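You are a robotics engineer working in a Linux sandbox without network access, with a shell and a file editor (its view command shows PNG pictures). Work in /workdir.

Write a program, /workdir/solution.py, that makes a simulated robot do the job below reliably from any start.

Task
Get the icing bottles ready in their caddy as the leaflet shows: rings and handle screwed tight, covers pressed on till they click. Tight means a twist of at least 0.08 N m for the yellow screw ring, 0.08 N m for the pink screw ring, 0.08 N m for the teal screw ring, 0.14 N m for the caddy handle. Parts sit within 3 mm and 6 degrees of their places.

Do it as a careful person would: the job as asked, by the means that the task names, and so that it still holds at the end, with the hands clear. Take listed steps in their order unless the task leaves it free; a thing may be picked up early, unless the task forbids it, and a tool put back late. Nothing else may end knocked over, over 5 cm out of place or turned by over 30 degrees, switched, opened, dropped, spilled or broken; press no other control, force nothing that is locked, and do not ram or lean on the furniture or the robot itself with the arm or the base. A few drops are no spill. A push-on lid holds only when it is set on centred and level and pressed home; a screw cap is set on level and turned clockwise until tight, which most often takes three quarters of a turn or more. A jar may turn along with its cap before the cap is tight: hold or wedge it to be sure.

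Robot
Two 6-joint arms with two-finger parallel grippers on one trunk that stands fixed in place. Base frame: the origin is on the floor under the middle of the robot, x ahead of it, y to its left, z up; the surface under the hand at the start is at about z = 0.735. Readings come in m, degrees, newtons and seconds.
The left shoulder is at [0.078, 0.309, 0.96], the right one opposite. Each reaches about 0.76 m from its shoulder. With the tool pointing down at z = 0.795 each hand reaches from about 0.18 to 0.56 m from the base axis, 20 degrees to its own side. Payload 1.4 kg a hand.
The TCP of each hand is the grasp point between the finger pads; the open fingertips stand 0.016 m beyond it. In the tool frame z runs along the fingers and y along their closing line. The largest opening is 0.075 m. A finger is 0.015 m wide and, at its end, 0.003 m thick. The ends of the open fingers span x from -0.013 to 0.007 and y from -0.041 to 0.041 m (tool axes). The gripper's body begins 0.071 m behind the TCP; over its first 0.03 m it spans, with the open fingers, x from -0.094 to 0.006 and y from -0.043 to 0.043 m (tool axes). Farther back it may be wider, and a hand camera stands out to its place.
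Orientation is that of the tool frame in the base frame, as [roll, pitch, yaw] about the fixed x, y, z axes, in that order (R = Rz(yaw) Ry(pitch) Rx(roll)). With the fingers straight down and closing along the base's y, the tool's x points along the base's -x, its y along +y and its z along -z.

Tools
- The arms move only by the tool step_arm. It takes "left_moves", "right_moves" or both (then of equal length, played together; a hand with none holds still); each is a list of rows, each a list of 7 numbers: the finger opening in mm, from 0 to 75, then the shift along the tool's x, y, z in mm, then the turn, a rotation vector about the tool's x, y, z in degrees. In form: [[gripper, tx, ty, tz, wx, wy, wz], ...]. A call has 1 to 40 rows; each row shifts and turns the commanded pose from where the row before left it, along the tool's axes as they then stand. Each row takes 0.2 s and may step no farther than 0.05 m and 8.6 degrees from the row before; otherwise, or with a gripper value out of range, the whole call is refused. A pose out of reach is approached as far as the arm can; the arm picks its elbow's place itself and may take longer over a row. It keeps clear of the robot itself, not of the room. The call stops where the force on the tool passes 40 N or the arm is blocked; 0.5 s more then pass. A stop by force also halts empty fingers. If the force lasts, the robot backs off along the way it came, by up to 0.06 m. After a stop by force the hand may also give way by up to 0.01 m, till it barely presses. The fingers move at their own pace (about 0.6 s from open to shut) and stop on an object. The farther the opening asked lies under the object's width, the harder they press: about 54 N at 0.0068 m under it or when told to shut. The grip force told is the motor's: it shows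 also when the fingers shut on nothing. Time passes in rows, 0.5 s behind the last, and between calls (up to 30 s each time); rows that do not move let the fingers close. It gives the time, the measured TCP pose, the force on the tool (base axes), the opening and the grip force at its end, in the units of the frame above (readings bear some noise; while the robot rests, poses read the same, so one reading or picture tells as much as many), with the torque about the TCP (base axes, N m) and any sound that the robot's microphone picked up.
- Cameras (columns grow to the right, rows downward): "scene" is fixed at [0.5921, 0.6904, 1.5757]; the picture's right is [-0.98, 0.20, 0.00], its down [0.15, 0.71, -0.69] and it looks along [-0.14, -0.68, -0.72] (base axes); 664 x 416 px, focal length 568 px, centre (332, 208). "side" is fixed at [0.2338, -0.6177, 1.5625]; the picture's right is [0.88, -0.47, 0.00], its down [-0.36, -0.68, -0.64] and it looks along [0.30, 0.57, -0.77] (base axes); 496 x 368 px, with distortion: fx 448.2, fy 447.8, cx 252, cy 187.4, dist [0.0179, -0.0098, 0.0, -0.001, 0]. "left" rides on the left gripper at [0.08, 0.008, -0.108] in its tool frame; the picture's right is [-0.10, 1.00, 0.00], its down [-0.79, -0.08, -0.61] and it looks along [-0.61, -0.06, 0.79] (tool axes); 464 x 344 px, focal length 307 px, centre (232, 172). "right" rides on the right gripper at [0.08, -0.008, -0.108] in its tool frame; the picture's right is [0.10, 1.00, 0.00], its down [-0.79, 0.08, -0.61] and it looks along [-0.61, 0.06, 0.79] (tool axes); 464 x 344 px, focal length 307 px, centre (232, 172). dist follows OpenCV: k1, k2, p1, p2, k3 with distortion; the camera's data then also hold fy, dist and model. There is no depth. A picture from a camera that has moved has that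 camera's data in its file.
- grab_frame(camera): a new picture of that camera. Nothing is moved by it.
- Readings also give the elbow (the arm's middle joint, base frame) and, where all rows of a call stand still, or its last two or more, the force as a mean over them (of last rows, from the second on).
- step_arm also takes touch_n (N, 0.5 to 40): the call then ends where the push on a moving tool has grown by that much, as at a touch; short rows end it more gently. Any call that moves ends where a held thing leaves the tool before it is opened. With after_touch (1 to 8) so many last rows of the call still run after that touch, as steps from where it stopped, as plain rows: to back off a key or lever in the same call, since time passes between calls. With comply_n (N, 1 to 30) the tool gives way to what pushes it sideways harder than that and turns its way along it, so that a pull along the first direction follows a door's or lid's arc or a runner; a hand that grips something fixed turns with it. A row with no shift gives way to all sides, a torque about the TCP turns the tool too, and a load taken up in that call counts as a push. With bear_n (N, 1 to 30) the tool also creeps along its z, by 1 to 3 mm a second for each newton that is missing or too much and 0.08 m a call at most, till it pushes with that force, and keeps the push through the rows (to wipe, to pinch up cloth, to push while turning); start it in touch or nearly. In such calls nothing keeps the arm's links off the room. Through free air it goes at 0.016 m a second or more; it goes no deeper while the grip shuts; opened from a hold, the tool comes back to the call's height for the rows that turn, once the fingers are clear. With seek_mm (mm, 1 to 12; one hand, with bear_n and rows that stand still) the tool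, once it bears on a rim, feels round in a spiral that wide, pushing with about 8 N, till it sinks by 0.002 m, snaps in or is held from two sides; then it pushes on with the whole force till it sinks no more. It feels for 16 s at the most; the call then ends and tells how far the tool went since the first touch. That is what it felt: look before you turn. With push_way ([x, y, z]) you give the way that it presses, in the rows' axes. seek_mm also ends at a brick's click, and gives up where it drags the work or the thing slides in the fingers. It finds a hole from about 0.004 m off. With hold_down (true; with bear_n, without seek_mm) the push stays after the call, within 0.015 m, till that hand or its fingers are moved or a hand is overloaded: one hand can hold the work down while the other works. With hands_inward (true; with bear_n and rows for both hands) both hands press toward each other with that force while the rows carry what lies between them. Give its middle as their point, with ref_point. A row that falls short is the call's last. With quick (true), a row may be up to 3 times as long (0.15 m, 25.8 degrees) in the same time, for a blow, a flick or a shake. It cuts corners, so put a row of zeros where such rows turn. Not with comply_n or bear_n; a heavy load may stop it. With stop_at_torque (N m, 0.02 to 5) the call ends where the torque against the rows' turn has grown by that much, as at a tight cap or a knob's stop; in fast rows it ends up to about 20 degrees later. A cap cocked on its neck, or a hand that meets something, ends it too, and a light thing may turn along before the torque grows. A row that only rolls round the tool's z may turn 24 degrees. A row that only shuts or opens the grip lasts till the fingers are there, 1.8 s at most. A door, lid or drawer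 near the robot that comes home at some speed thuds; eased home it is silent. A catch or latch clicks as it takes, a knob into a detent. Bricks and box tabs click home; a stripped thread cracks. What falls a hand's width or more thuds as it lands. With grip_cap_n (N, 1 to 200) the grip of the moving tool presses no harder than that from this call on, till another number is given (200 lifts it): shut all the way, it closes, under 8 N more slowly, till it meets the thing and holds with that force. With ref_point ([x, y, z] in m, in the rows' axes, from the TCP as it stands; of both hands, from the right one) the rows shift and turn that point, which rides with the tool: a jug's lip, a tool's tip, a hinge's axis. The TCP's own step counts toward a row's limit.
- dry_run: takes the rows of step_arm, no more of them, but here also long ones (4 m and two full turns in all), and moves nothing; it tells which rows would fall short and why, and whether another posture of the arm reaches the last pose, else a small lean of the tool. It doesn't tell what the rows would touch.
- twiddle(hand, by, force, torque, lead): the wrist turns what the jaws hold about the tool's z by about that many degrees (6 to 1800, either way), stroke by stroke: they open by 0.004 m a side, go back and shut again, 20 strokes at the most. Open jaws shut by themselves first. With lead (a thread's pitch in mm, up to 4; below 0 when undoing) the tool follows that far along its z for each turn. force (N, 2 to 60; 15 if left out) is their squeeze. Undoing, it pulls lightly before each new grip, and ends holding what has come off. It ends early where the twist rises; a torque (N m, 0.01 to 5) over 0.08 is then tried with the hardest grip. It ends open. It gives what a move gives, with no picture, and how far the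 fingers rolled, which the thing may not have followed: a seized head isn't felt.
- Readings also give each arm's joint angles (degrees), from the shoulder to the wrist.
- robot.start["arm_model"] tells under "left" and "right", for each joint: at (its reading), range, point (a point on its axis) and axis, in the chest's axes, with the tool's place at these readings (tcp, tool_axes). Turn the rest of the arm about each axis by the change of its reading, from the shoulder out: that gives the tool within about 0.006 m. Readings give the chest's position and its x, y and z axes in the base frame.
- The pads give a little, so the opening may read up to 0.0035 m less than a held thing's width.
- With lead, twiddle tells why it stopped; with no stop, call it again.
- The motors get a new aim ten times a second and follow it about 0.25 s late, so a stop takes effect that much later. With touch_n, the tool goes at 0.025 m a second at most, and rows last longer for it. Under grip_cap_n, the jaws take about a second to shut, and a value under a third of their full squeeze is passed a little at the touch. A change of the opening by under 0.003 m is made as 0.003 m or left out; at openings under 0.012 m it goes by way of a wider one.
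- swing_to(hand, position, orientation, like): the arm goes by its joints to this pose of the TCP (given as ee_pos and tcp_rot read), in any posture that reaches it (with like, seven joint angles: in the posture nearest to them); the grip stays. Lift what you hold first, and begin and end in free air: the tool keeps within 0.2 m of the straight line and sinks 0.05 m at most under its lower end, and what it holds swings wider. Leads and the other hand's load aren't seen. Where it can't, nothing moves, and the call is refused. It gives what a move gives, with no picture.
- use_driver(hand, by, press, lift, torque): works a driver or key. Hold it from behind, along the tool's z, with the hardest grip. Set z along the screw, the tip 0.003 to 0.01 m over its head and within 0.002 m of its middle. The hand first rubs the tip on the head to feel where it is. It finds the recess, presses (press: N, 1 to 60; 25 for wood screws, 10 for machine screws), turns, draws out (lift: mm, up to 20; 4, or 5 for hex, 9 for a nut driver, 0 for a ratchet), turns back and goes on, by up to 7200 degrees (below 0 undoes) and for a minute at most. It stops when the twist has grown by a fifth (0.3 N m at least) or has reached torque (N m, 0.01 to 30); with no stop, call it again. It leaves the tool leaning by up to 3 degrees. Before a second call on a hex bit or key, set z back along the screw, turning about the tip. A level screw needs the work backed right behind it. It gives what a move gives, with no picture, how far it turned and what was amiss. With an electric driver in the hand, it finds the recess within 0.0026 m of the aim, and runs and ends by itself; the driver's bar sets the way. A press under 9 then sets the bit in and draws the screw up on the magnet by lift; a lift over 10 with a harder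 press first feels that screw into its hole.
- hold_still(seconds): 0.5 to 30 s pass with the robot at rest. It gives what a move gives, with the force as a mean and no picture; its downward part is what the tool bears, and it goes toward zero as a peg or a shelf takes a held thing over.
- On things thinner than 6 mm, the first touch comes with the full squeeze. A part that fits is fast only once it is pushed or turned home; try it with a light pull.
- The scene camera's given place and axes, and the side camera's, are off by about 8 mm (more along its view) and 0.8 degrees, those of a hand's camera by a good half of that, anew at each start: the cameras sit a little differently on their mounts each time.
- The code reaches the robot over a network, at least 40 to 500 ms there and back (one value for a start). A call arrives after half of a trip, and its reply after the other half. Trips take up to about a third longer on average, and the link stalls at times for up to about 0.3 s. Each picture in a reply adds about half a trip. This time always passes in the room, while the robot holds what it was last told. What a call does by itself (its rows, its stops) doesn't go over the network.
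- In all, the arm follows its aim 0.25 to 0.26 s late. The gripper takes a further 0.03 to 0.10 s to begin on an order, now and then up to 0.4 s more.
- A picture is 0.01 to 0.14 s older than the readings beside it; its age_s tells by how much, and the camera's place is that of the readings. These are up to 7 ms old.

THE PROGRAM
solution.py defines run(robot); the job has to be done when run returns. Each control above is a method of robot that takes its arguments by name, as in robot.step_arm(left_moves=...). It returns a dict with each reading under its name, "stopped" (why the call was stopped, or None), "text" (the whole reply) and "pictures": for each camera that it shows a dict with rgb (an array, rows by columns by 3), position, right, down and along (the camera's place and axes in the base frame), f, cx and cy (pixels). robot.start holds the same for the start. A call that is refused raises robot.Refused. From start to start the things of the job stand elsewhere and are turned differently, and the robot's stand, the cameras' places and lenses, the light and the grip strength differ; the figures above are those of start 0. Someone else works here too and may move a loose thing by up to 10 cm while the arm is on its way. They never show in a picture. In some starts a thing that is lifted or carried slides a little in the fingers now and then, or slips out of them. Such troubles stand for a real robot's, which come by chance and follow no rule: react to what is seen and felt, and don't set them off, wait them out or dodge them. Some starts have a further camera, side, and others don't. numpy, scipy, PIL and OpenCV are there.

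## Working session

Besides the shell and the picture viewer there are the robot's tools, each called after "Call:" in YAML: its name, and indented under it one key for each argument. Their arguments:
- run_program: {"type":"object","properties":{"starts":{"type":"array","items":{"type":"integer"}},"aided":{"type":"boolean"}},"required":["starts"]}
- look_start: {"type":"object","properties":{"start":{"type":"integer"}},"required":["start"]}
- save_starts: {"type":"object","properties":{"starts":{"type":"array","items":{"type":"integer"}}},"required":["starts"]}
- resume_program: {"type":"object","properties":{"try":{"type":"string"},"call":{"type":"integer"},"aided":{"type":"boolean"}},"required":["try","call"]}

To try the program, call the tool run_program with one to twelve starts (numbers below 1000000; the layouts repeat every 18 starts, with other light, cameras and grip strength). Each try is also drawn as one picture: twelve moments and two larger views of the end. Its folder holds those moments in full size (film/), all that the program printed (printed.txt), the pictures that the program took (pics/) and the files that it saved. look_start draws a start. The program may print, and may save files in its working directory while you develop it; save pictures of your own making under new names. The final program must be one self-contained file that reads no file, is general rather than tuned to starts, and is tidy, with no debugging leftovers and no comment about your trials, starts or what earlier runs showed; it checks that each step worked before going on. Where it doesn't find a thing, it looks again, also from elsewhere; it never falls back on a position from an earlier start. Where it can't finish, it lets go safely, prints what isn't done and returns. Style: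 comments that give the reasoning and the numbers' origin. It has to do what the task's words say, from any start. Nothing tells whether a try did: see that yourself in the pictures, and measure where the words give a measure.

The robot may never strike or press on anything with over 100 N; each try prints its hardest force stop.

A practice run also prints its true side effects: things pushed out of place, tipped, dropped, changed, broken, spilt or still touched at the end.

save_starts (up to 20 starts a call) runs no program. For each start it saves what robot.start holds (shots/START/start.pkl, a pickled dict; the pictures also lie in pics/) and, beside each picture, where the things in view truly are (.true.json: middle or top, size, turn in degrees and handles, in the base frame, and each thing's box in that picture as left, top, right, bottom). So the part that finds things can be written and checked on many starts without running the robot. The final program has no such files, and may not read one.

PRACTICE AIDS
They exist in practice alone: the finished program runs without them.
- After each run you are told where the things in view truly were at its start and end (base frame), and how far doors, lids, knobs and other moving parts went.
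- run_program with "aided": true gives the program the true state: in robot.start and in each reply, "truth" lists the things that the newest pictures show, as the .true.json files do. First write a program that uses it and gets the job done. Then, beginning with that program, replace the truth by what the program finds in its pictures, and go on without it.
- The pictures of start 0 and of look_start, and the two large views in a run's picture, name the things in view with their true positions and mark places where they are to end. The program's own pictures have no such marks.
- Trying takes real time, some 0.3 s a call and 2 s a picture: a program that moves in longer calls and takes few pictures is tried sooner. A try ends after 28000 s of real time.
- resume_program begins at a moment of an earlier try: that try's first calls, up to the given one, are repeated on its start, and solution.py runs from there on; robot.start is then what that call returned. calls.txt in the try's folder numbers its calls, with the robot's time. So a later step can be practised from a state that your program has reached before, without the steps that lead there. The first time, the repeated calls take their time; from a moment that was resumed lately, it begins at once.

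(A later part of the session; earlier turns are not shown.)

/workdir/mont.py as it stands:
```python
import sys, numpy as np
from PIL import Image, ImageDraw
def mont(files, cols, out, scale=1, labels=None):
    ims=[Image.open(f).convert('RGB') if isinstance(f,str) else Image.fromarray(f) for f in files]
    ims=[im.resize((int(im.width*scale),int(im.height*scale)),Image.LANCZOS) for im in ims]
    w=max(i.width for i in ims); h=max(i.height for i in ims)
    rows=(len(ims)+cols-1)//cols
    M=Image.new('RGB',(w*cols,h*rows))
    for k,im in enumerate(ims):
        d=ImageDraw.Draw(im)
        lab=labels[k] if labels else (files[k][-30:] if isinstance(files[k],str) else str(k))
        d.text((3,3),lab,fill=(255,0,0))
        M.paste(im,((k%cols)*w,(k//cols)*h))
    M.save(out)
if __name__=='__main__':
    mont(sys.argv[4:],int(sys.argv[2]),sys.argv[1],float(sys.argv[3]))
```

View /workdir/tmp/a.png

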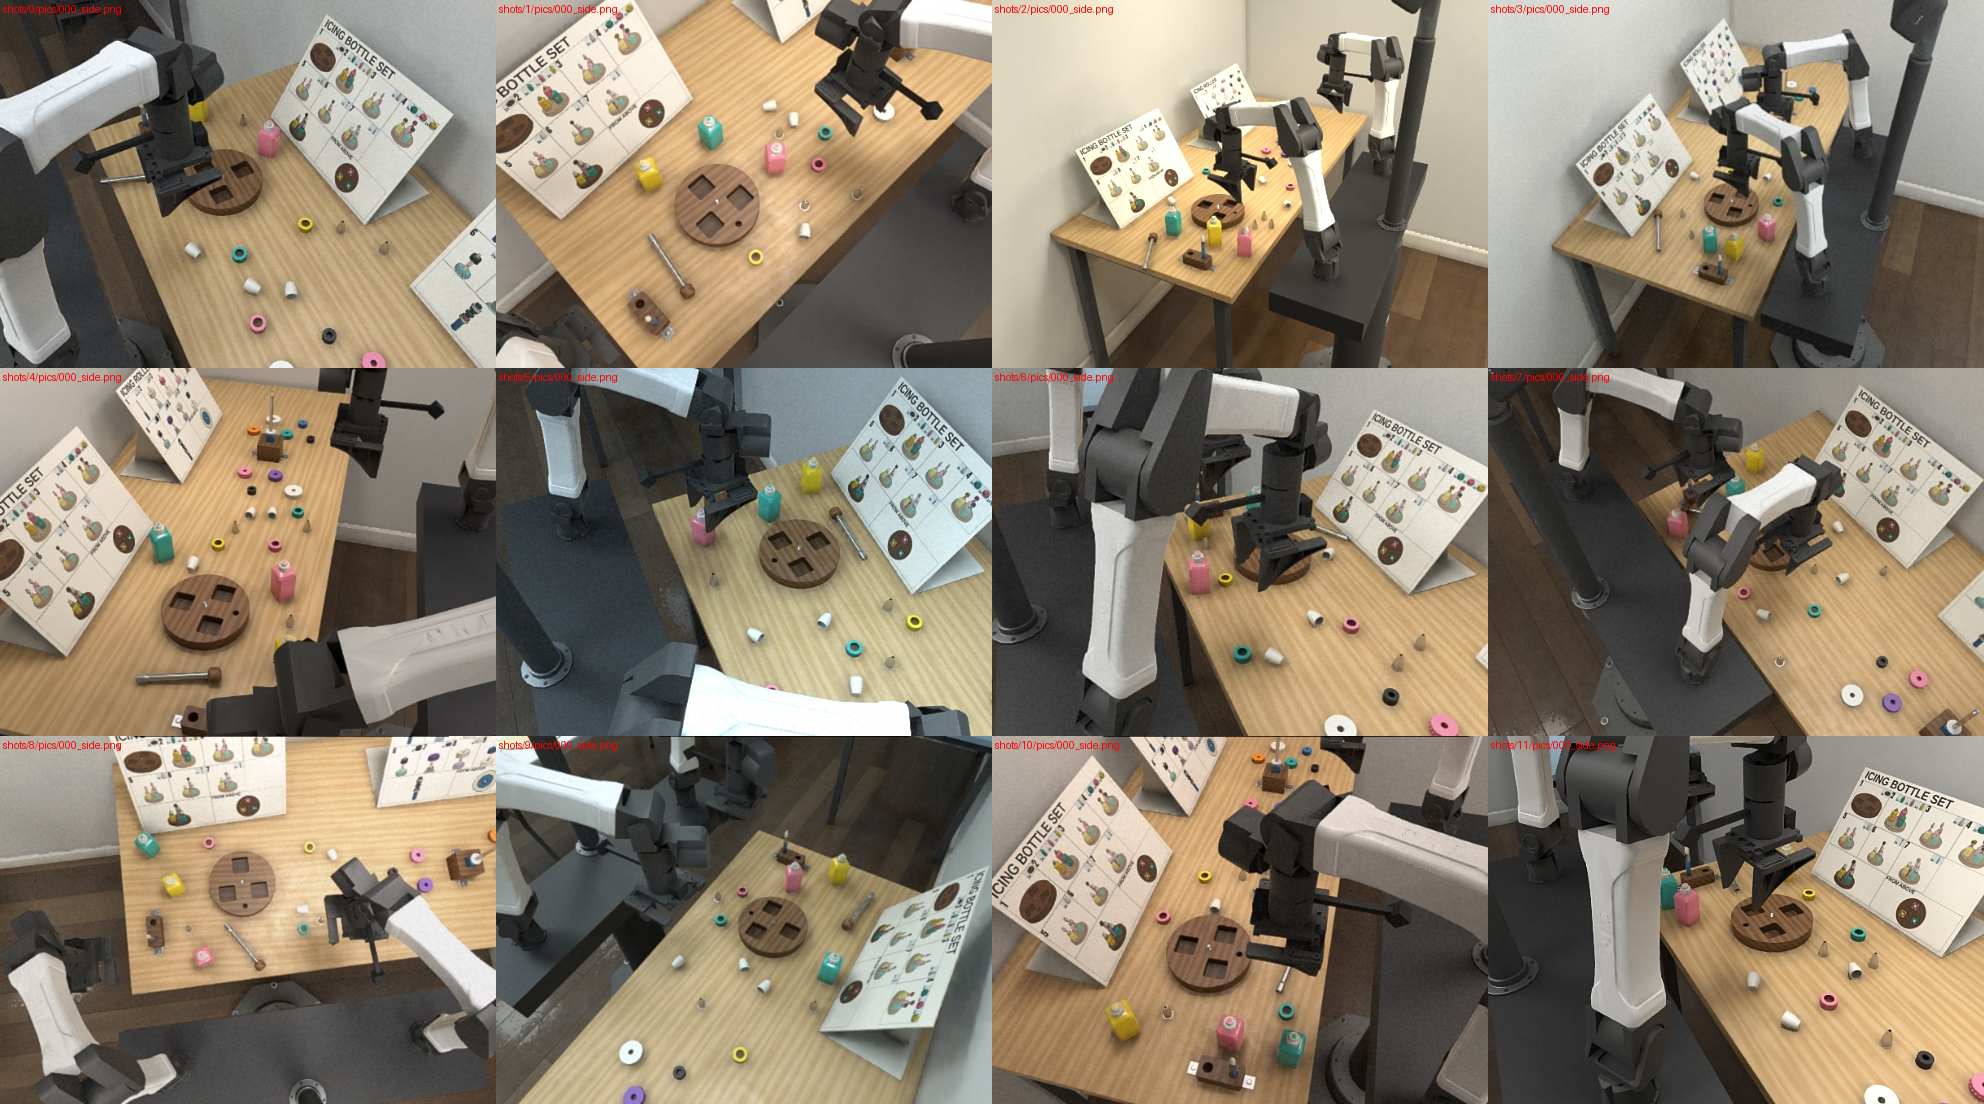

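View /workdir/tmp/c.png

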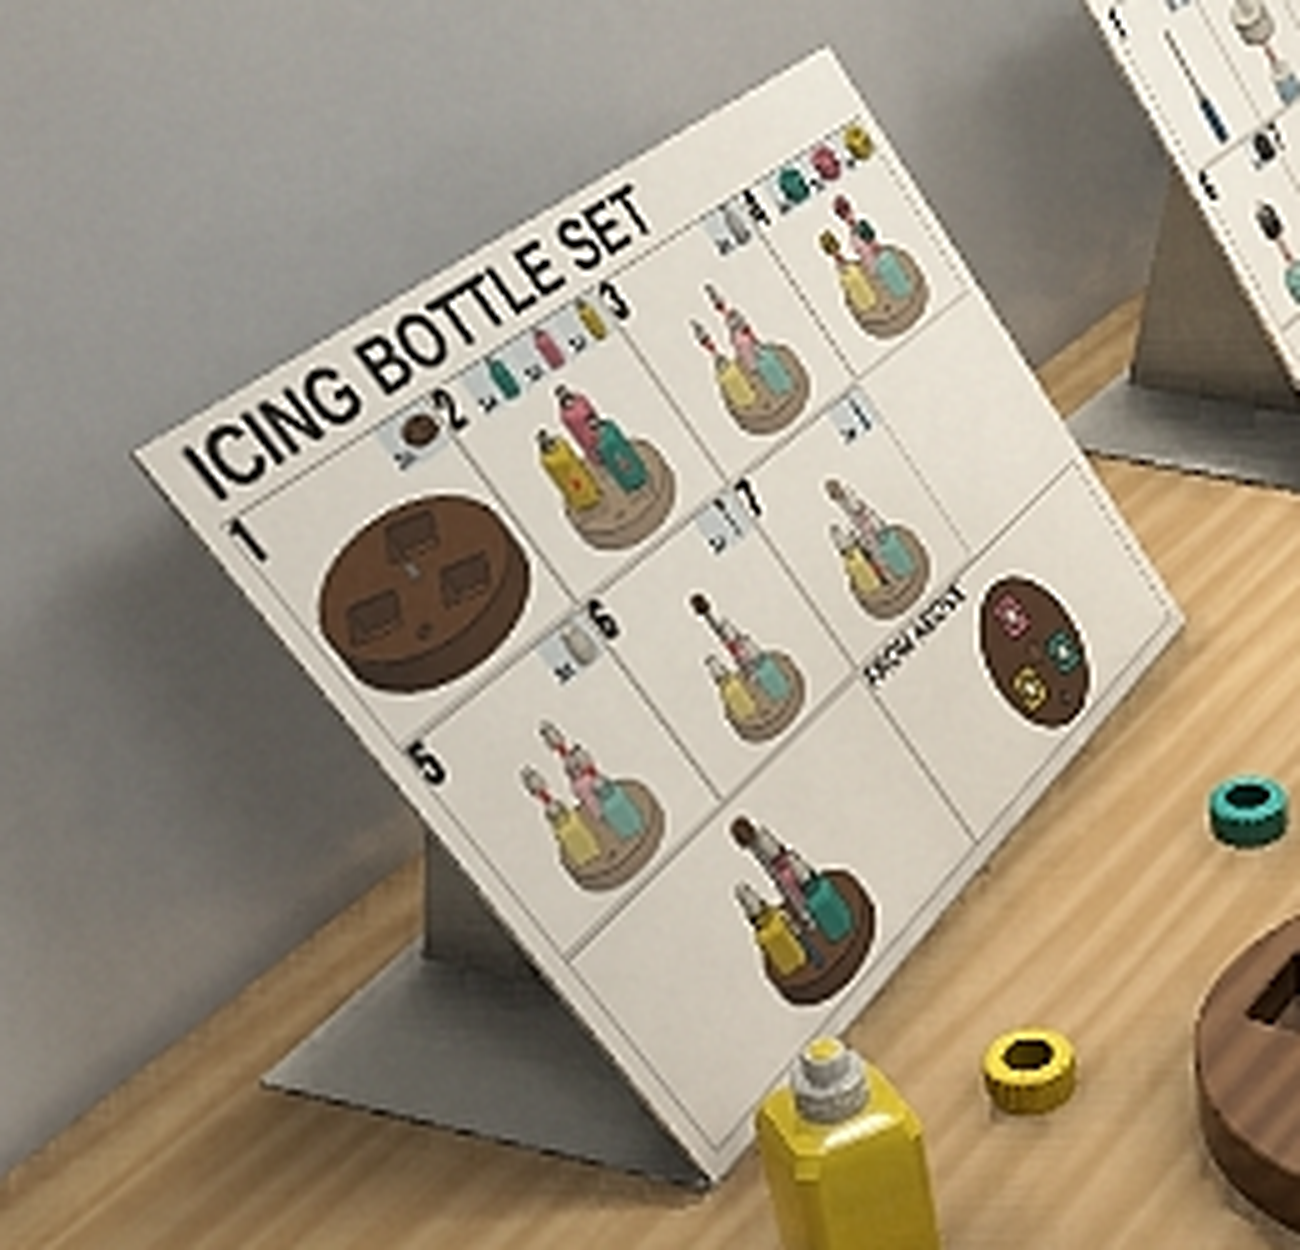

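```bash
cd /workdir; cat > kin0.py <<'E'
import pickle,numpy as np
from scipy.spatial.transform import Rotation as Rot
np.set_printoptions(precision=4,suppress=True,linewidth=160)
def fk(m,q):
    T=np.eye(4)
    for i in range(7):
        a=np.array(m['axis'][i]);
        if not a.any(): continue
        a=a/np.linalg.norm(a);p=np.array(m['point'][i])
        R=Rot.from_rotvec(a*np.radians(q[i]-m['at'][i])).as_matrix()
        M=np.eye(4);M[:3,:3]=R;M[:3,3]=p-R@p
        T=T@M
    M=np.eye(4);M[:3,:3]=np.array(m['tool_axes']).T;M[:3,3]=m['tcp']
    return T@M
def zero(m,q):
    T=np.eye(4);out=[]
    for i in range(7):
        a=np.array(m['axis'][i]);
        if not a.any(): continue
        a=a/np.linalg.norm(a);p=np.array(m['point'][i])
        out.append((T[:3,:3]@p+T[:3,3],T[:3,:3]@a))
        R=Rot.from_rotvec(a*np.radians(q[i]-m['at'][i])).as_matrix()
        M=np.eye(4);M[:3,:3]=R;M[:3,3]=p-R@p
        T=T@M
    return out
if __name__=='__main__':
  for s in [0,4,9]:
    d=pickle.load(open(f'shots/{s}/start.pkl','rb'))
    for h in ['left','right']:
        m=d['arm_model'][h]
        q=[0,0,0,90,90,90,0]
        print(s,h,d['chest position'])
        for p,a in zero(m,q): print('  ',p,a)
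        print(fk(m,q)[:3])
  for s in range(18):
    d=pickle.load(open(f'shots/{s}/start.pkl','rb'))
    for h in ['left','right']:
        p=d['pictures'][h]
        R=Rot.from_euler('xyz',d[h+'_tcp_rot'],degrees=True).as_matrix()
        print(s,h,d[h+'_ee_pos'],d['chest position'],R.T@(p['position']-d[h+'_ee_pos']),R.T@p['along'],R.T@p['right'],p['f'],p['rgb'].shape, [k for k in p if k in('dist',)],d['pictures']['scene']['f'])
E
python3 kin0.py
```

```text
0 left [-0.0001, -0.0, 0.9598]
   [ 0.06    0.3    -0.0409] [ 0.  0. -1.]
   [ 0.08  0.3  -0.  ] [-0.0001  1.      0.    ]
   [0.08  0.3   0.264] [-0.0001  1.     -0.    ]
   [0.325 0.3   0.324] [-0.0001  1.      0.    ]
   [0.3644 0.3    0.25  ] [1. 0. 0.]
   [0.3251 0.3    0.2147] [-0.     -0.0001  1.    ]
[[-1.     -0.0001  0.      0.281 ]
 [-0.      1.      0.0001  0.3   ]
 [-0.0001  0.     -1.      0.0837]]
0 right [-0.0001, -0.0, 0.9598]
   [ 0.06   -0.3    -0.0409] [0. 0. 1.]
   [ 0.08 -0.3  -0.  ] [0.0001 1.     0.    ]
   [ 0.08  -0.3    0.264] [ 0.0001  1.     -0.    ]
   [ 0.325 -0.3    0.324] [0.0001 1.     0.    ]
   [ 0.3645 -0.3     0.2499] [-1.      0.      0.0001]
   [ 0.325  -0.3001  0.2147] [-0.0001 -0.     -1.    ]
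[[-1.      0.0001 -0.0001  0.281 ]
 [ 0.      1.     -0.     -0.3   ]
 [ 0.0001 -0.     -1.      0.0837]]
4 left [0.0001, 0.0, 0.96]
   [ 0.06    0.3    -0.0409] [ 0.  0. -1.]
   [ 0.08    0.2999 -0.    ] [0.0001 1.     0.    ]
   [0.08   0.2999 0.264 ] [0.0001 1.     0.    ]
   [0.325  0.2999 0.3241] [ 0.0001  1.     -0.    ]
   [0.3645 0.3    0.25  ] [ 1. -0.  0.]
   [0.325  0.3    0.2147] [-0.0001 -0.      1.    ]
[[-1.      0.      0.0001  0.281 ]
 [ 0.      1.      0.      0.3   ]
 [-0.      0.0001 -1.      0.0838]]
4 right [0.0001, 0.0, 0.96]
   [ 0.06   -0.3    -0.0409] [0. 0. 1.]
   [ 0.08 -0.3   0.  ] [0.0001 1.     0.    ]
   [ 0.08  -0.3    0.264] [ 0.0001  1.     -0.    ]
   [ 0.325  -0.3     0.3241] [ 0.0001  1.     -0.    ]
   [ 0.3645 -0.3     0.25  ] [-1.      0.0001 -0.    ]
   [ 0.325  -0.3     0.2147] [ 0.     -0.0001 -1.    ]
[[-1.      0.0001  0.      0.281 ]
 [ 0.0001  1.     -0.0001 -0.3001]
 [-0.0001 -0.0001 -1.      0.0837]]
9 left [0.0001, 0.0001, 0.9601]
   [ 0.06    0.3    -0.0409] [ 0.  0. -1.]
   [ 0.08  0.3  -0.  ] [0.0001 1.     0.    ]
   [0.08  0.3   0.264] [ 0.0001  1.     -0.    ]
   [0.3251 0.3    0.324 ] [ 0.0001  1.     -0.    ]
   [0.3645 0.3    0.25  ] [ 1.     -0.     -0.0001]
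   [0.325  0.3    0.2147] [0. 0. 1.]
[[-1.      0.0001 -0.      0.281 ]
 [ 0.0001  1.     -0.      0.2999]
 [-0.      0.0001 -1.      0.0837]]
9 right [0.0001, 0.0001, 0.9601]
   [ 0.06   -0.3    -0.0409] [0. 0. 1.]
   [ 0.08 -0.3   0.  ] [0.0001 1.     0.    ]
   [ 0.0801 -0.3     0.264 ] [ 0.0001  1.     -0.    ]
   [ 0.325 -0.3    0.324] [ 0.0001  1.     -0.    ]
   [ 0.3645 -0.3     0.25  ] [-1.  0.  0.]
   [ 0.325  -0.3001  0.2146] [ 0.  0. -1.]
[[-1.      0.0001  0.      0.281 ]
 [ 0.      1.      0.     -0.3   ]
 [-0.     -0.     -1.      0.0837]]
0 left [0.2808, 0.4342, 0.9992] [-0.0001, -0.0, 0.9598] [ 0.08    0.0069 -0.1087] [-0.6098 -0.0585  0.7904] [-0.0969  0.9952 -0.0011] 306.9 (344, 464, 3) [] 567.6
0 right [0.3013, -0.141, 1.0093] [-0.0001, -0.0, 0.9598] [ 0.0797 -0.0092 -0.1082] [-0.609   0.0599  0.7909] [ 0.0977  0.9952 -0.0003] 306.9 (344, 464, 3) [] 567.6
1 left [0.2936, 0.4032, 0.9559] [-0.0, -0.0, 0.9599] [ 0.0793  0.0076 -0.1081] [-0.6099 -0.0582  0.7904] [-0.0967  0.9953 -0.0014] 306.9 (344, 464, 3) [] 571.5
1 right [0.3086, -0.2461, 0.9579] [-0.0, -0.0, 0.9599] [ 0.0788 -0.0079 -0.1075] [-0.6094  0.0608  0.7905] [ 0.0987  0.9952 -0.0005] 306.9 (344, 464, 3) [] 571.5
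2 left [0.3548, 0.1773, 0.9592] [0.0001, 0.0, 0.9599] [ 0.0805  0.0076 -0.1085] [-0.609  -0.0582  0.7911] [-0.0976  0.9952 -0.0019] 306.9 (344, 464, 3) [] 511.3
2 right [0.2623, -0.4638, 1.0135] [0.0001, 0.0, 0.9599] [ 0.081  -0.0082 -0.1077] [-0.6083  0.0612  0.7913] [ 0.0983  0.9952 -0.0013] 306.9 (344, 464, 3) [] 511.3
3 left [0.3084, 0.1328, 1.0004] [-0.0001, -0.0001, 0.96] [ 0.0789  0.0072 -0.1087] [-0.6099 -0.0573  0.7904] [-0.0968  0.9952 -0.0027] 306.9 (344, 464, 3) [] 563.2
3 right [0.2982, -0.1464, 1.0114] [-0.0001, -0.0001, 0.96] [ 0.0782 -0.0081 -0.1079] [-0.6093  0.0602  0.7906] [ 0.0974  0.9952 -0.0008] 306.9 (344, 464, 3) [] 563.2
4 left [0.2958, 0.4011, 0.9561] [0.0001, 0.0, 0.96] [ 0.08    0.007  -0.1086] [-0.6094 -0.0592  0.7907] [-0.0992  0.995  -0.0019] 306.9 (344, 464, 3) [] 459.5
4 right [0.2943, -0.266, 1.005] [0.0001, 0.0, 0.96] [ 0.0795 -0.009  -0.1081] [-0.6094  0.0596  0.7906] [ 0.0965  0.9953 -0.0005] 306.9 (344, 464, 3) [] 459.5
5 left [0.3013, 0.1415, 0.9584] [-0.0, -0.0, 0.9599] [ 0.0791  0.0078 -0.1084] [-0.6091 -0.0572  0.7911] [-0.0957  0.9954 -0.0016] 306.9 (344, 464, 3) [] 571.5
5 right [0.2697, -0.45, 0.9982] [-0.0, -0.0, 0.9599] [ 0.0793 -0.0074 -0.1078] [-0.6096  0.0602  0.7904] [ 0.0978  0.9951 -0.0004] 306.9 (344, 464, 3) [] 571.5
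6 left [0.3424, 0.2005, 0.9585] [0.0001, 0.0, 0.96] [ 0.0787  0.0072 -0.1066] [-0.6092 -0.0587  0.7908] [-0.0958  0.9953 -0.    ] 306.9 (344, 464, 3) [] 545.7
6 right [0.3108, -0.1242, 0.9586] [0.0001, 0.0, 0.96] [ 0.0802 -0.0086 -0.1081] [-0.6094  0.0598  0.7906] [0.0977 0.9952 0.0002] 306.9 (344, 464, 3) [] 545.7
7 left [0.2708, 0.0524, 0.9598] [-0.0, 0.0001, 0.9601] [ 0.0807  0.0074 -0.1086] [-0.6103 -0.0608  0.7897] [-0.0991  0.9951  0.0001] 306.9 (344, 464, 3) [] 379.1
7 right [0.33, -0.2167, 0.9584] [-0.0, 0.0001, 0.9601] [ 0.0811 -0.009  -0.108 ] [-0.6093  0.0592  0.7907] [ 0.0968  0.9953 -0.    ] 306.9 (344, 464, 3) [] 379.1
8 left [0.2708, 0.4433, 0.9578] [0.0001, -0.0001, 0.96] [ 0.0789  0.0078 -0.1089] [-0.6082 -0.0605  0.7916] [-0.0973  0.9953  0.0013] 306.9 (344, 464, 3) [] 494.9
8 right [0.3043, -0.1363, 0.959] [0.0001, -0.0001, 0.96] [ 0.0812 -0.0078 -0.106 ] [-0.6075  0.058   0.7923] [0.0967 0.9953 0.0014] 306.9 (344, 464, 3) [] 494.9
9 left [0.2967, 0.1535, 0.9982] [0.0001, 0.0001, 0.9601] [ 0.0802  0.0077 -0.1083] [-0.6093 -0.0585  0.7907] [-0.0965  0.9954 -0.0006] 306.9 (344, 464, 3) [] 571.5
9 right [0.3086, -0.123, 0.96] [0.0001, 0.0001, 0.9601] [ 0.0812 -0.0084 -0.1079] [-0.6092  0.0607  0.7906] [ 0.0985  0.9951 -0.0004] 306.9 (344, 464, 3) [] 571.5
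10 left [0.2957, 0.1561, 1.0121] [-0.0001, -0.0, 0.9599] [ 0.08    0.0073 -0.1085] [-0.609  -0.0615  0.7908] [-0.0976  0.9952  0.0023] 306.9 (344, 464, 3) [] 571.5
10 right [0.2692, -0.4526, 0.955] [-0.0001, -0.0, 0.9599] [ 0.081  -0.0084 -0.1078] [-0.6095  0.0588  0.7906] [0.0984 0.9952 0.0018] 306.9 (344, 464, 3) [] 571.5
11 left [0.2579, 0.0896, 1.0195] [0.0, 0.0001, 0.96] [ 0.0793  0.0082 -0.1083] [-0.6104 -0.0602  0.7897] [-0.0985  0.9951 -0.0001] 306.9 (344, 464, 3) [] 503.6
11 right [0.3032, -0.1395, 0.9895] [0.0, 0.0001, 0.96] [ 0.0785 -0.007  -0.1078] [-0.6102  0.0589  0.79  ] [0.096  0.9953 0.    ] 306.9 (344, 464, 3) [] 503.6
12 left [0.2709, 0.0484, 0.9611] [-0.0, 0.0, 0.9599] [ 0.0794  0.0079 -0.1082] [-0.6098 -0.0611  0.7901] [-0.0973  0.9953  0.0019] 306.9 (344, 464, 3) [] 546.8
12 right [0.3295, -0.2869, 1.0037] [-0.0, 0.0, 0.9599] [ 0.0787 -0.0074 -0.1078] [-0.6093  0.0579  0.7909] [0.0974 0.9953 0.0022] 306.9 (344, 464, 3) [] 546.8
13 left [0.3494, 0.2718, 0.9585] [-0.0, -0.0001, 0.96] [ 0.0801  0.0087 -0.1086] [-0.6106 -0.0603  0.7897] [-0.098   0.9952  0.0002] 306.9 (344, 464, 3) [] 550.4
13 right [0.2861, -0.4248, 0.9558] [-0.0, -0.0001, 0.96] [ 0.0806 -0.0064 -0.1081] [-0.61    0.0591  0.7902] [0.0969 0.9953 0.0004] 306.9 (344, 464, 3) [] 550.4
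14 left [0.3173, 0.2377, 0.9937] [-0.0001, 0.0, 0.96] [ 0.0805  0.0081 -0.1085] [-0.6074 -0.06    0.7921] [-0.0973  0.9952  0.0008] 306.9 (344, 464, 3) [] 496.5
14 right [0.2908, -0.4109, 0.9537] [-0.0001, 0.0, 0.96] [ 0.0816 -0.0082 -0.1078] [-0.608   0.0595  0.7918] [0.0976 0.9952 0.0001] 306.9 (344, 464, 3) [] 496.5
15 left [0.272, 0.0402, 0.9604] [0.0, -0.0001, 0.9602] [ 0.0792  0.0078 -0.1085] [-0.6095 -0.0588  0.7906] [-0.0972  0.9953 -0.0009] 306.9 (344, 464, 3) [] 506.1
15 right [0.2144, -0.5119, 1.0191] [0.0, -0.0001, 0.9602] [ 0.0786 -0.0077 -0.1082] [-0.609   0.0607  0.7909] [ 0.097   0.9953 -0.0018] 306.9 (344, 464, 3) [] 506.1
16 left [0.2616, 0.4576, 0.9813] [-0.0, 0.0001, 0.9598] [ 0.0785  0.0079 -0.1086] [-0.6091 -0.0595  0.7909] [-0.0981  0.9951 -0.0007] 306.9 (344, 464, 3) [] 423.8
16 right [0.3407, -0.1953, 0.9587] [-0.0, 0.0001, 0.9598] [ 0.0785 -0.0072 -0.1079] [-0.61    0.0602  0.7901] [ 0.0975  0.9952 -0.0005] 306.9 (344, 464, 3) [] 423.8
17 left [0.2727, 0.0248, 0.9618] [0.0001, 0.0002, 0.96] [ 0.079   0.008  -0.1086] [-0.6091 -0.0594  0.7908] [-0.097   0.9953 -0.    ] 306.9 (344, 464, 3) [] 495.7
17 right [0.3231, -0.3402, 0.959] [0.0001, 0.0002, 0.96] [ 0.0785 -0.0074 -0.1078] [-0.6091  0.0595  0.7907] [0.0982 0.9951 0.0007] 306.9 (344, 464, 3) [] 495.7
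```

```bash
mkdir -p /workdir/src && cd /workdir && cat > src/geo.py <<'E'
import math
import numpy as np
import cv2
from scipy.spatial.transform import Rotation

TABLE_Z = 0.735
UP = np.array([0.0, 0.0, 1.0])


def unit(v):
    v = np.asarray(v, float)
    return v / np.linalg.norm(v)


def rotvec(w):
    return cv2.Rodrigues(np.asarray(w, float).reshape(3, 1))[0]


def logrot(R):
    return Rotation.from_matrix(R).as_rotvec()


def rot_x(a):
    c, s = math.cos(a), math.sin(a)
    return np.array([[1, 0, 0], [0, c, -s], [0, s, c]])


def rot_y(a):
    c, s = math.cos(a), math.sin(a)
    return np.array([[c, 0, s], [0, 1, 0], [-s, 0, c]])


def rot_z(a):
    c, s = math.cos(a), math.sin(a)
    return np.array([[c, -s, 0], [s, c, 0], [0, 0, 1]])


def pose(R=None, p=(0, 0, 0)):
    T = np.eye(4)
    if R is not None:
        T[:3, :3] = R
    T[:3, 3] = p
    return T


def inv(T):
    return pose(T[:3, :3].T, -T[:3, :3].T @ T[:3, 3])


def apply(T, P):
    return np.asarray(P) @ T[:3, :3].T + T[:3, 3]


def wrap(a, period=2 * math.pi):
    return (a + period / 2) % period - period / 2


TOOL_DOWN = np.diag([-1.0, 1.0, -1.0])


def tool_rot(heading, tilt):
    """Closing line level; the fingers lean by tilt from straight down toward heading."""
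    return rot_z(heading) @ rot_y(-tilt) @ TOOL_DOWN


BASE = {"left": np.array([0.06, 0.3, 0.96]), "right": np.array([0.06, -0.3, 0.96])}
SIDE = {"left": -1.0, "right": 1.0}
UPPER, FORE, FORE_BEND = 0.264, math.hypot(0.245, 0.06), math.atan2(0.06, 0.245)
LOW = np.radians([-148, -88, 2, -88, 2, -118])
HIGH = np.radians([173, 118, 175, 88, 178, 118])


def ik(hand, T):
    R = T[:3, :3]
    w = T[:3, 3] - R @ (0.044, 0, 0.1663) - BASE[hand]
    az = math.atan2(w[1], w[0])
    M = rot_z(-az) @ R @ TOOL_DOWN
    pitch = math.atan2(M[0, 2], M[2, 2])
    swing = -math.asin(max(-1, min(1, M[1, 2])))
    roll = math.atan2(M[1, 0], M[1, 1])
    r = math.hypot(w[0], w[1]) - 0.02 + 0.074 * math.sin(pitch)
    h = w[2] + 0.074 * math.cos(pitch)
    d = math.hypot(r, h)
    c = (d * d - UPPER ** 2 - FORE ** 2) / (2 * UPPER * FORE)
    if abs(c) > 1:
        return None
    bend = math.acos(c)
    q2 = math.atan2(r, h) - math.atan2(FORE * math.sin(bend), UPPER + FORE * math.cos(bend))
    q4 = bend + FORE_BEND
    s = SIDE[hand]
    return np.array([s * az, q2, q4, math.pi + pitch - q2 - q4, math.pi / 2 - s * swing, -s * roll])


def fk_frames(hand, q):
    s = SIDE[hand]
    A = pose(rot_z(s * q[0]), BASE[hand])
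    B = A @ pose(rot_y(q[1]), (0.02, 0, 0))
    C = B @ pose(rot_y(q[2] - math.pi / 2), (0, 0, UPPER))
    D = C @ pose(rot_y(q[3] - math.pi / 2), (0.245, 0, 0.06))
    E = D @ pose(rot_x(-s * (q[4] - math.pi / 2)), (0, 0, -0.074))
    F = E @ pose(rot_z(-s * q[5]))
    return [A, B, C, D, E, F, F @ pose(TOOL_DOWN, (-0.044, 0, -0.1663))]


def fk(hand, q):
    return fk_frames(hand, q)[-1]
E
cat > t_kin.py <<'E'
import sys,pickle; sys.path.insert(0,'src')
from geo import *
np.set_printoptions(precision=4,suppress=True,linewidth=160)
for s in range(4):
    d=pickle.load(open(f'shots/{s}/start.pkl','rb'))
    for h in ['left','right']:
        q=np.radians(np.delete(d['arm_model'][h]['at'],2))
        T=fk(h,q)
        print(T[:3,3]-d[h+'_ee_pos'],np.degrees(logrot(T[:3,:3].T@Rotation.from_euler('xyz',d[h+'_tcp_rot'],degrees=True).as_matrix())),np.degrees(ik(h,T)-q))
# reach table
for z in [0.745,0.80,0.86,0.92]:
  for off in [0,30,45,60,90]:
    row=[]
    for tilt in [-45,-30,0,10,20,30,40,50,60,90]:
        ok=[r for r in np.arange(0.1,0.9,0.005) for q in [ik('right',pose(tool_rot(np.radians(off),np.radians(tilt)),(0.06+r,-0.3,z)))] if q is not None and (q>LOW+0.03).all() and (q<HIGH-0.03).all() and q[2]>np.radians(35)]
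        row.append('%d:%.2f-%.2f'%(tilt,min(ok),max(ok)) if ok else '%d:none'%tilt)
    print(z,off,' '.join(row))
E
python3 t_kin.py
```

```text
[ 0.     -0.0001  0.0001] [ 0.0278  0.0087 -0.0125] [-0. -0.  0. -0.  0. -0.]
[-0.0001 -0.0003  0.0001] [-0.0162 -0.0287 -0.0342] [-0.  0. -0.  0.  0. -0.]
[ 0. -0. -0.] [ 0.0316  0.0251 -0.0406] [ 0. -0.  0.  0.  0. -0.]
[ 0.0002  0.0001 -0.0003] [-0.0072  0.019   0.0107] [ 0. -0.  0.  0.  0.  0.]
[ 0.0003  0.     -0.0002] [ 0.0202  0.0524 -0.048 ] [ 0. -0.  0. -0.  0.  0.]
[-0.0002  0.0001 -0.    ] [-0.0236  0.0083  0.0094] [ 0. -0.  0. -0.  0.  0.]
[ 0.0003 -0.0002  0.0002] [ 0.0409  0.0444 -0.0283] [ 0.  0.  0.  0.  0. -0.]
[-0.0001 -0.     -0.0001] [-0.0466 -0.0023 -0.055 ] [ 0. -0.  0. -0.  0.  0.]
0.745 0 -45:0.10-0.28 -30:0.10-0.36 0:0.10-0.48 10:0.11-0.52 20:0.15-0.57 30:0.20-0.61 40:0.24-0.65 50:0.27-0.68 60:0.34-0.71 90:0.60-0.74
0.745 30 -45:0.10-0.30 -30:0.10-0.38 0:0.10-0.49 10:0.11-0.53 20:0.15-0.56 30:0.18-0.60 40:0.21-0.63 50:0.24-0.66 60:0.25-0.69 90:0.57-0.71
0.745 45 -45:0.10-0.33 -30:0.10-0.40 0:0.10-0.49 10:0.11-0.53 20:0.14-0.56 30:0.16-0.58 40:0.18-0.61 50:0.19-0.64 60:0.14-0.66 90:0.53-0.68
0.745 60 -45:0.10-0.37 -30:0.10-0.43 0:0.10-0.50 10:0.11-0.53 20:0.13-0.55 30:0.14-0.57 40:0.12-0.58 50:0.13-0.60 60:0.18-0.61 90:0.49-0.64
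0.745 90 -45:0.10-0.48 -30:0.10-0.50 0:0.10-0.52 10:0.11-0.53 20:0.11-0.53 30:0.11-0.52 40:0.20-0.51 50:0.32-0.50 60:none 90:none
0.8 0 -45:0.10-0.26 -30:0.10-0.34 0:0.10-0.48 10:0.10-0.52 20:0.11-0.56 30:0.17-0.60 40:0.22-0.65 50:0.27-0.68 60:0.30-0.71 90:0.57-0.75
0.8 30 -45:0.10-0.28 -30:0.10-0.36 0:0.10-0.48 10:0.10-0.52 20:0.10-0.56 30:0.15-0.59 40:0.19-0.63 50:0.23-0.66 60:0.27-0.69 90:0.54-0.73
0.8 45 -45:0.10-0.31 -30:0.10-0.38 0:0.10-0.49 10:0.10-0.52 20:0.10-0.55 30:0.12-0.58 40:0.14-0.61 50:0.11-0.64 60:0.14-0.66 90:0.51-0.69
0.8 60 -45:0.10-0.36 -30:0.10-0.42 0:0.10-0.50 10:0.10-0.52 20:0.10-0.54 30:0.10-0.56 40:0.10-0.58 50:0.13-0.60 60:0.18-0.61 90:0.46-0.65
0.8 90 -45:0.10-0.48 -30:0.10-0.50 0:0.10-0.52 10:0.10-0.52 20:0.10-0.52 30:0.11-0.52 40:0.20-0.51 50:0.32-0.50 60:none 90:none
0.86 0 -45:0.10-0.22 -30:0.10-0.30 0:0.10-0.46 10:0.10-0.50 20:0.10-0.55 30:0.10-0.59 40:0.12-0.64 50:0.21-0.68 60:0.28-0.71 90:0.53-0.76
0.86 30 -45:0.10-0.24 -30:0.10-0.32 0:0.10-0.47 10:0.10-0.51 20:0.10-0.54 30:0.10-0.58 40:0.10-0.62 50:0.10-0.65 60:0.13-0.69 90:0.50-0.74
0.86 45 -45:0.10-0.27 -30:0.10-0.35 0:0.10-0.48 10:0.10-0.51 20:0.10-0.54 30:0.10-0.57 40:0.10-0.60 50:0.11-0.63 60:0.14-0.65 90:0.46-0.70
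0.86 60 -45:0.10-0.32 -30:0.10-0.39 0:0.10-0.48 10:0.10-0.51 20:0.10-0.53 30:0.10-0.55 40:0.10-0.57 50:0.13-0.59 60:0.18-0.61 90:0.42-0.66
0.86 90 -45:0.10-0.48 -30:0.10-0.49 0:0.10-0.51 10:0.10-0.51 20:0.10-0.51 30:0.11-0.50 40:0.20-0.49 50:0.32-0.47 60:none 90:none
0.92 0 -45:0.10-0.13 -30:0.10-0.22 0:0.10-0.44 10:0.10-0.48 20:0.10-0.53 30:0.10-0.57 40:0.10-0.62 50:0.13-0.66 60:0.18-0.70 90:0.44-0.77
0.92 30 -45:0.10-0.15 -30:0.10-0.25 0:0.10-0.44 10:0.10-0.48 20:0.10-0.52 30:0.10-0.56 40:0.10-0.60 50:0.11-0.64 60:0.13-0.67 90:0.40-0.74
0.92 45 -45:0.10-0.18 -30:0.10-0.28 0:0.10-0.45 10:0.10-0.48 20:0.10-0.51 30:0.10-0.55 40:0.10-0.58 50:0.11-0.61 60:0.14-0.64 90:0.36-0.71
0.92 60 -45:0.10-0.23 -30:0.10-0.33 0:0.10-0.46 10:0.10-0.48 20:0.10-0.50 30:0.10-0.53 40:0.10-0.55 50:0.13-0.57 60:0.18-0.59 90:0.38-0.67
0.92 90 -45:0.10-0.44 -30:0.10-0.46 0:0.10-0.48 10:0.10-0.48 20:0.10-0.47 30:0.11-0.47 40:0.20-0.45 50:0.32-0.42 60:none 90:none
```

```bash
cd /workdir && cat > src/exp0.py <<'E'
import pickle, time, os
LOG=[]
def read_pose(r,h):
    return pose(Rotation.from_euler('xyz',r[h+'_tcp_rot'],degrees=True).as_matrix(),r[h+'_ee_pos'])
class Arm:
    def __init__(s,robot,h):
        s.robot,s.h=robot,h; s.cmd=read_pose(robot.start,h); s.r=robot.start; s.g=75
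    def rows(s,T,mm=40,deg=8):
        dp=T[:3,3]-s.cmd[:3,3]; w=logrot(s.cmd[:3,:3].T@T[:3,:3])
        n=max(1,math.ceil(np.linalg.norm(dp)*1000/mm),math.ceil(np.degrees(np.linalg.norm(w))/deg))
        out=[];R=s.cmd[:3,:3]
        for i in range(n):
            out.append([s.g]+list(R.T@dp/n*1000)+list(np.degrees(w/n))); R=R@rotvec(w/n)
        return out
    def go(s,T,**k):
        rows=s.rows(T,k.pop('mm',40),k.pop('deg',8))
        t=time.time()
        s.r=s.robot.step_arm(**{s.h+'_moves':[[float(x) for x in r] for r in rows]},**k); s.cmd=T.copy()
        M=read_pose(s.r,s.h)
        print(s.h,'t=%.1f real %.2f'%(s.r['time_s'],time.time()-t),'err',np.round((M[:3,3]-T[:3,3])*1000,1),np.round(np.degrees(logrot(M[:3,:3]@T[:3,:3].T)),1),s.r[s.h+'_contact_force'],s.r['stopped'],list(s.r.get('pictures',{})))
        return s.r
    def snap(s,tag,cam=None):
        t=time.time()
        r=s.robot.grab_frame(camera=cam or s.h)
        LOG.append((tag,dict(r),dict(s.r),s.cmd.copy()))
        print('snap',tag,'%.2f'%(time.time()-t))
        return r
CAMP=np.array([0.08,-0.008,-0.108]);CAMD=np.array([-0.61,0.06,0.79])
def view(h,target,dist,heading,tilt):
    R=tool_rot(np.radians(heading),np.radians(tilt)); sg=np.array([1,1 if h=='right' else -1,1])
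    c=np.asarray(target)-dist*(R@(CAMD*sg))
    return pose(R,c-R@(CAMP*sg))
def run(robot):
    print(os.getcwd(),os.listdir('.'))
    L,R=Arm(robot,'left'),Arm(robot,'right')
    r=R.go(R.cmd); print(r['text']); print(r.keys())
    R.go(R.cmd);R.go(R.cmd)
    r=R.snap('first'); print(r['text']); print(r.keys())
    for tag,tg,d,hd,tl in [('leaf',(0.80,0.08,0.92),0.36,35,15),('leaf2',(0.80,0.02,0.92),0.25,30,20),('caddy',(0.49,0.035,0.76),0.30,35,-20),('caddy2',(0.49,0.035,0.76),0.22,35,0),
        ('cover',(0.351,-0.11,0.745),0.2,20,0),('cover2',(0.421,-0.244,0.745),0.2,0,-20),('ring',(0.433,-0.163,0.745),0.2,20,0),('noz',(0.662,-0.21,0.75),0.2,10,25),
        ('pink',(0.642,0.082,0.80),0.22,30,20),('hi',(0.45,-0.2,0.735),0.42,0,-30)]:
        T=view('right',tg,d,hd,tl); q=ik('right',T)
        print(tag,T[:3,3],None if q is None else np.degrees(q).round())
        if q is None: continue
        if T[2,3]<0.79: T[2,3]=0.79
        R.go(T); R.snap(tag)
    R.go(pose(tool_rot(0,0),(0.3,-0.3,1.0)))
    for tag,tg,d,hd,tl in [('teal',(0.454,0.198,0.80),0.27,-15,0),('brush',(0.40,0.295,0.79),0.27,0,0),('handle',(0.307,0.151,0.745),0.25,-30,-15),('caddy3',(0.49,0.035,0.76),0.28,-35,-10)]:
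        T=view('left',tg,d,hd,tl); q=ik('left',T)
        print(tag,T[:3,3],None if q is None else np.degrees(q).round())
        if q is None: continue
        if T[2,3]<0.89: T[2,3]=0.89
        L.go(T); L.snap(tag)
    pickle.dump(LOG,open('log.pkl','wb'))
E
cat src/geo.py src/exp0.py > solution.py
```

```text
(no output)
```

Call:
run_program:
  starts: [0]
  aided: true

```text
start 0: the program ran to its end; ended at 17 s after 19 calls; force stops 0; side effects: none; picture: runs/003_start0/film.png
truly, at the start (base frame, m): bottle caddy middle [0.49, 0.035, 0.756], turned -90.0 degrees; yellow icing bottle middle [0.538, 0.289, 0.786], turned -37.0 degrees; piping nozzle middle [0.662, -0.21, 0.752], turned 56.0 degrees; pink icing bottle middle [0.642, 0.082, 0.786], turned 37.0 degrees; piping nozzle middle [0.633, 0.207, 0.752], turned 69.0 degrees; teal icing bottle middle [0.454, 0.198, 0.786], turned 18.0 degrees; piping nozzle middle [0.712, -0.297, 0.752], turned 48.0 degrees; nozzle brush middle [0.391, 0.295, 0.796], turned -90.0 degrees; yellow screw ring middle [0.597, -0.165, 0.743], turned -16.0 degrees; nozzle cover middle [0.351, -0.11, 0.746], turned 19.0 degrees; pink screw ring middle [0.394, -0.316, 0.743], turned -30.0 degrees; nozzle cover middle [0.421, -0.244, 0.746], turned 32.0 degrees; teal screw ring middle [0.433, -0.163, 0.743], turned -159.0 degrees; nozzle cover middle [0.485, -0.286, 0.746], turned 154.0 degrees; caddy handle middle [0.307, 0.151, 0.746], turned -128.0 degrees; white guide ring middle [0.385, -0.42, 0.743], turned -90.0 degrees
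truly, at the end (base frame, m): bottle caddy middle [0.49, 0.035, 0.756], turned -90.0 degrees; yellow icing bottle middle [0.538, 0.289, 0.786], turned -37.0 degrees; piping nozzle middle [0.662, -0.21, 0.752], turned 56.0 degrees; pink icing bottle middle [0.642, 0.082, 0.786], turned 37.0 degrees; piping nozzle middle [0.633, 0.207, 0.752], turned 69.0 degrees; teal icing bottle middle [0.454, 0.198, 0.786], turned 18.0 degrees; piping nozzle middle [0.712, -0.297, 0.752], turned 48.0 degrees; nozzle brush middle [0.391, 0.295, 0.796], turned -90.0 degrees; yellow screw ring middle [0.597, -0.165, 0.743], turned -16.0 degrees; nozzle cover middle [0.425, -0.105, 0.746], turned -148.0 degrees; pink screw ring middle [0.394, -0.316, 0.743], turned -30.0 degrees; nozzle cover middle [0.421, -0.244, 0.746], turned 32.0 degrees; teal screw ring middle [0.433, -0.163, 0.743], turned -159.0 degrees; nozzle cover middle [0.485, -0.286, 0.746], turned 154.0 degrees; caddy handle middle [0.307, 0.151, 0.746], turned -128.0 degrees; white guide ring middle [0.385, -0.42, 0.743], turned -90.0 degrees
n about the tool's z of: [90.0, -150.0]
chest position: [-0.0001, -0.0, 0.9598]
chest axes: [[1.0, 0.0, 0.0], [0.0, 1.0, 0.0], [0.0, 0.0, 1.0]]
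dict_keys(['stopped', 'text', 'time_s', 'left_ee_pos', 'left_tcp_rot', 'left_contact_force', 'left_mean force', 'left_wrist_torque', 'left_width', 'left_grip_force', 'left_joint angles', 'left_elbow', 'right_ee_pos', 'right_tcp_rot', 'right_contact_force', 'right_mean force', 'right_wrist_torque', 'right_width', 'right_grip_force', 'right_joint angles', 'right_elbow', "right joints allow a turn about the tool's z of", 'chest position', 'chest axes', 'truth', 'pictures'])
right t=1.6 real 0.49 err [ 0.2 -0.1  0. ] [ 0.   0.  -0.1] [0.2, 0.1, 0.2] None []
right t=2.4 real 0.44 err [ 0.2 -0.1  0. ] [ 0.   0.  -0.1] [-0.3, -0.4, 0.2] None []
snap first 0.46
taken
dict_keys(['stopped', 'text', 'taken', 'truth', 'pictures'])
leaf [ 0.65994458 -0.0346704   1.05425818] None
leaf2 [ 0.71798994 -0.03543144  0.97930603] None
caddy [ 0.45259288 -0.0034005   0.91644842] None
caddy2 [ 4.48584557e-01 -3.47433481e-04  8.25800000e-01] None
cover [ 0.31290099 -0.12812362  0.795     ] [ 32.  29. 112.  38.  90.  12.]
right t=4.2 real 1.07 err [-3.7 -0.6  9.2] [ 0.4  1.4 -1.9] [-0.4, 0.8, 0.6] None []
snap cover 0.45
cover2 [ 0.39863392 -0.248       0.80634948] [ 7. 54. 73. 73. 88.  6.]
right t=5.7 real 1.25 err [11.4 -1.5 -1.9] [-0.7 -4.  -0.6] [-2.4, -0.8, 0.1] None []
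snap cover2 0.63
ring [ 0.39490099 -0.18112362  0.795     ] [20. 38. 97. 45. 90. -0.]
right t=7.2 real 1.23 err [-10.7  -1.3  -7.8] [-0.3  3.9 -1.4] [2.9, 1.4, 0.1] None []
snap ring 0.44
noz [ 0.60439807 -0.22421848  0.77756542] [ 8. 60. 62. 33. 89. -2.]
right t=9.1 real 1.74 err [-7.2  2.2  9.3] [ 0.1  0.3 -0.1] [-4.5, -0.8, 0.6] None []
snap noz 0.48
pink [0.58100233 0.04077854 0.84329428] None
hi [ 0.40930632 -0.2172      1.01691649] None
right t=11.8 real 2.23 err [11.6  3.6 -2.1] [ 0.8 -1.7  0.7] [1.4, 0.1, 0.4] None []
teal [0.3743084  0.22784256 0.9053    ] [13. 23. 95. 63. 90. -2.]
left t=13.7 real 2.24 err [-9.8  5.4  0.7] [ 0.2  1.1 -1. ] [-2.8, 1.0, -0.2] None []
snap teal 0.48
brush [0.3153 0.3032 0.8953] [ -1.   9. 114.  57.  90.  -1.]
left t=15.0 real 1.23 err [-3.2 -1.  -1.7] [ 0.2  2.  -1.3] [2.9, -0.4, 0.6] None []
snap brush 0.48
handle [0.26991344 0.18049484 0.85021474] [ 30.  25. 110.  60.  90.  -0.]
left t=16.7 real 1.48 err [ 1.5 -0.7 -2. ] [-1.1 -1.2  0.3] [-2.0, 0.9, -1.3] None []
snap handle 0.48
caddy3 [0.4379005  0.08222328 0.88724749] None
```

```bash
cd /workdir; ls -R runs/003_start0 | head -70; head -60 runs/003_start0/printed.txt; cat runs/003_start0/calls.txt | cut -c1-200
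```

```text
runs/003_start0:
calls.txt
film
film.png
log.pkl
pics
printed.txt
solution.py

runs/003_start0/film:
00_0s.png
01_0s.png
02_6s.png
03_6s.png
04_6s.png
05_12s.png
06_12s.png
07_17s.png
08_17s.png
09_17s.png
10_17s.png
11_17s.png

runs/003_start0/pics:
000_left.json
000_left.png
000_right.json
000_right.png
000_scene.json
000_scene.png
000_side.json
000_side.png
004_right.json
004_right.png
006_right.json
006_right.png
009_right.json
009_right.png
011_right.json
011_right.png
013_right.json
013_right.png
017_left.json
017_left.png
019_left.json
019_left.png
021_left.json
021_left.png
/workdir/runs/003_start0 ['.link', 'solution.py', 'printed.txt', 'pics']
right t=0.8 real 0.66 err [ 0.2 -0.1  0. ] [ 0.   0.  -0.1] [0.0, -0.2, 0.0] None []
time_s: 0.8
left_ee_pos: [0.2809, 0.4341, 0.9992]
left_tcp_rot: [179.5, -1.2, -179.1]
left_contact_force: [0.4, 0.3, 1.0]
left_mean force: [0.19, 0.16, 0.22]
left_wrist_torque: [0.03, 0.0, -0.01]
left_width: 0.0751
left_grip_force: 0.1
left_joint angles: [-26.5, 6.3, 0.0, 93.7, 80.8, 90.9, -25.6]
left_elbow: [0.104, 0.322, 1.222]
right_ee_pos: [0.3015, -0.1411, 1.0093]
right_tcp_rot: [178.6, 0.1, -179.4]
right_contact_force: [0.0, -0.2, 0.0]
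right_mean force: [0.18, -0.34, -0.1]
right_wrist_torque: [-0.02, 0.0, -0.04]
right_width: 0.0751
right_grip_force: 0.2
right_joint angles: [28.5, 11.7, 0.0, 85.0, 82.6, 88.8, 27.9]
right_elbow: [0.124, -0.265, 1.219]
right joints allow a turn about the tool's z of: [90.0, -150.0]
chest position: [-0.0001, -0.0, 0.9598]
chest axes: [[1.0, 0.0, 0.0], [0.0, 1.0, 0.0], [0.0, 0.0, 1.0]]
dict_keys(['stopped', 'text', 'time_s', 'left_ee_pos', 'left_tcp_rot', 'left_contact_force', 'left_mean force', 'left_wrist_torque', 'left_width', 'left_grip_force', 'left_joint angles', 'left_elbow', 'right_ee_pos', 'right_tcp_rot', 'right_contact_force', 'right_mean force', 'right_wrist_torque', 'right_width', 'right_grip_force', 'right_joint angles', 'right_elbow', "right joints allow a turn about the tool's z of", 'chest position', 'chest axes', 'truth', 'pictures'])
right t=1.6 real 0.49 err [ 0.2 -0.1  0. ] [ 0.   0.  -0.1] [0.2, 0.1, 0.2] None []
right t=2.4 real 0.44 err [ 0.2 -0.1  0. ] [ 0.   0.  -0.1] [-0.3, -0.4, 0.2] None []
snap first 0.46
taken
dict_keys(['stopped', 'text', 'taken', 'truth', 'pictures'])
leaf [ 0.65994458 -0.0346704   1.05425818] None
leaf2 [ 0.71798994 -0.03543144  0.97930603] None
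caddy [ 0.45259288 -0.0034005   0.91644842] None
caddy2 [ 4.48584557e-01 -3.47433481e-04  8.25800000e-01] None
cover [ 0.31290099 -0.12812362  0.795     ] [ 32.  29. 112.  38.  90.  12.]
right t=4.2 real 1.07 err [-3.7 -0.6  9.2] [ 0.4  1.4 -1.9] [-0.4, 0.8, 0.6] None []
snap cover 0.45
cover2 [ 0.39863392 -0.248       0.80634948] [ 7. 54. 73. 73. 88.  6.]
right t=5.7 real 1.25 err [11.4 -1.5 -1.9] [-0.7 -4.  -0.6] [-2.4, -0.8, 0.1] None []
snap cover2 0.63
ring [ 0.39490099 -0.18112362  0.795     ] [20. 38. 97. 45. 90. -0.]
right t=7.2 real 1.23 err [-10.7  -1.3  -7.8] [-0.3  3.9 -1.4] [2.9, 1.4, 0.1] None []
snap ring 0.44
noz [ 0.60439807 -0.22421848  0.77756542] [ 8. 60. 62. 33. 89. -2.]
right t=9.1 real 1.74 err [-7.2  2.2  9.3] [ 0.1  0.3 -0.1] [-4.5, -0.8, 0.6] None []
snap noz 0.48
pink [0.58100233 0.04077854 0.84329428] None
hi [ 0.40930632 -0.2172      1.01691649] None
right t=11.8 real 2.23 err [11.6  3.6 -2.1] [ 0.8 -1.7  0.7] [1.4, 0.1, 0.4] None []
teal [0.3743084  0.22784256 0.9053    ] [13. 23. 95. 63. 90. -2.]
left t=13.7 real 2.24 err [-9.8  5.4  0.7] [ 0.2  1.1 -1. ] [-2.8, 1.0, -0.2] None []
snap teal 0.48
brush [0.3153 0.3032 0.8953] [ -1.   9. 114.  57.  90.  -1.]
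left t=15.0 real 1.23 err [-3.2 -1.  -1.7] [ 0.2  2.  -1.3] [2.9, -0.4, 0.6] None []
snap brush 0.48
handle [0.26991344 0.18049484 0.85021474] [ 30.  25. 110.  60.  90.  -0.]
left t=16.7 real 1.48 err [ 1.5 -0.7 -2. ] [-1.1 -1.2  0.3] [-2.0, 0.9, -1.3] None []
snap handle 0.48
caddy3 [0.4379005  0.08222328 0.88724749] None
1 0.8 s step_arm
2 1.6 s step_arm
3 2.4 s step_arm
4 2.4 s grab_frame
5 4.2 s step_arm
6 4.3 s grab_frame
7 5.7 s step_arm
8 5.8 s grab_frame
9 7.2 s step_arm
10 7.3 s grab_frame
11 9.1 s step_arm
12 9.2 s grab_frame
13 11.8 s step_arm
14 13.7 s step_arm
15 13.8 s grab_frame
16 15.0 s step_arm
17 15.1 s grab_frame
18 16.7 s step_arm
19 16.8 s grab_frame
```

```bash
cd /workdir; python3 mont.py tmp/a.png 3 1.4 runs/003_start0/pics/0{06,09,11,13}_right.png runs/003_start0/pics/0{17,19,21}_left.png
```

```text
(no output)
```

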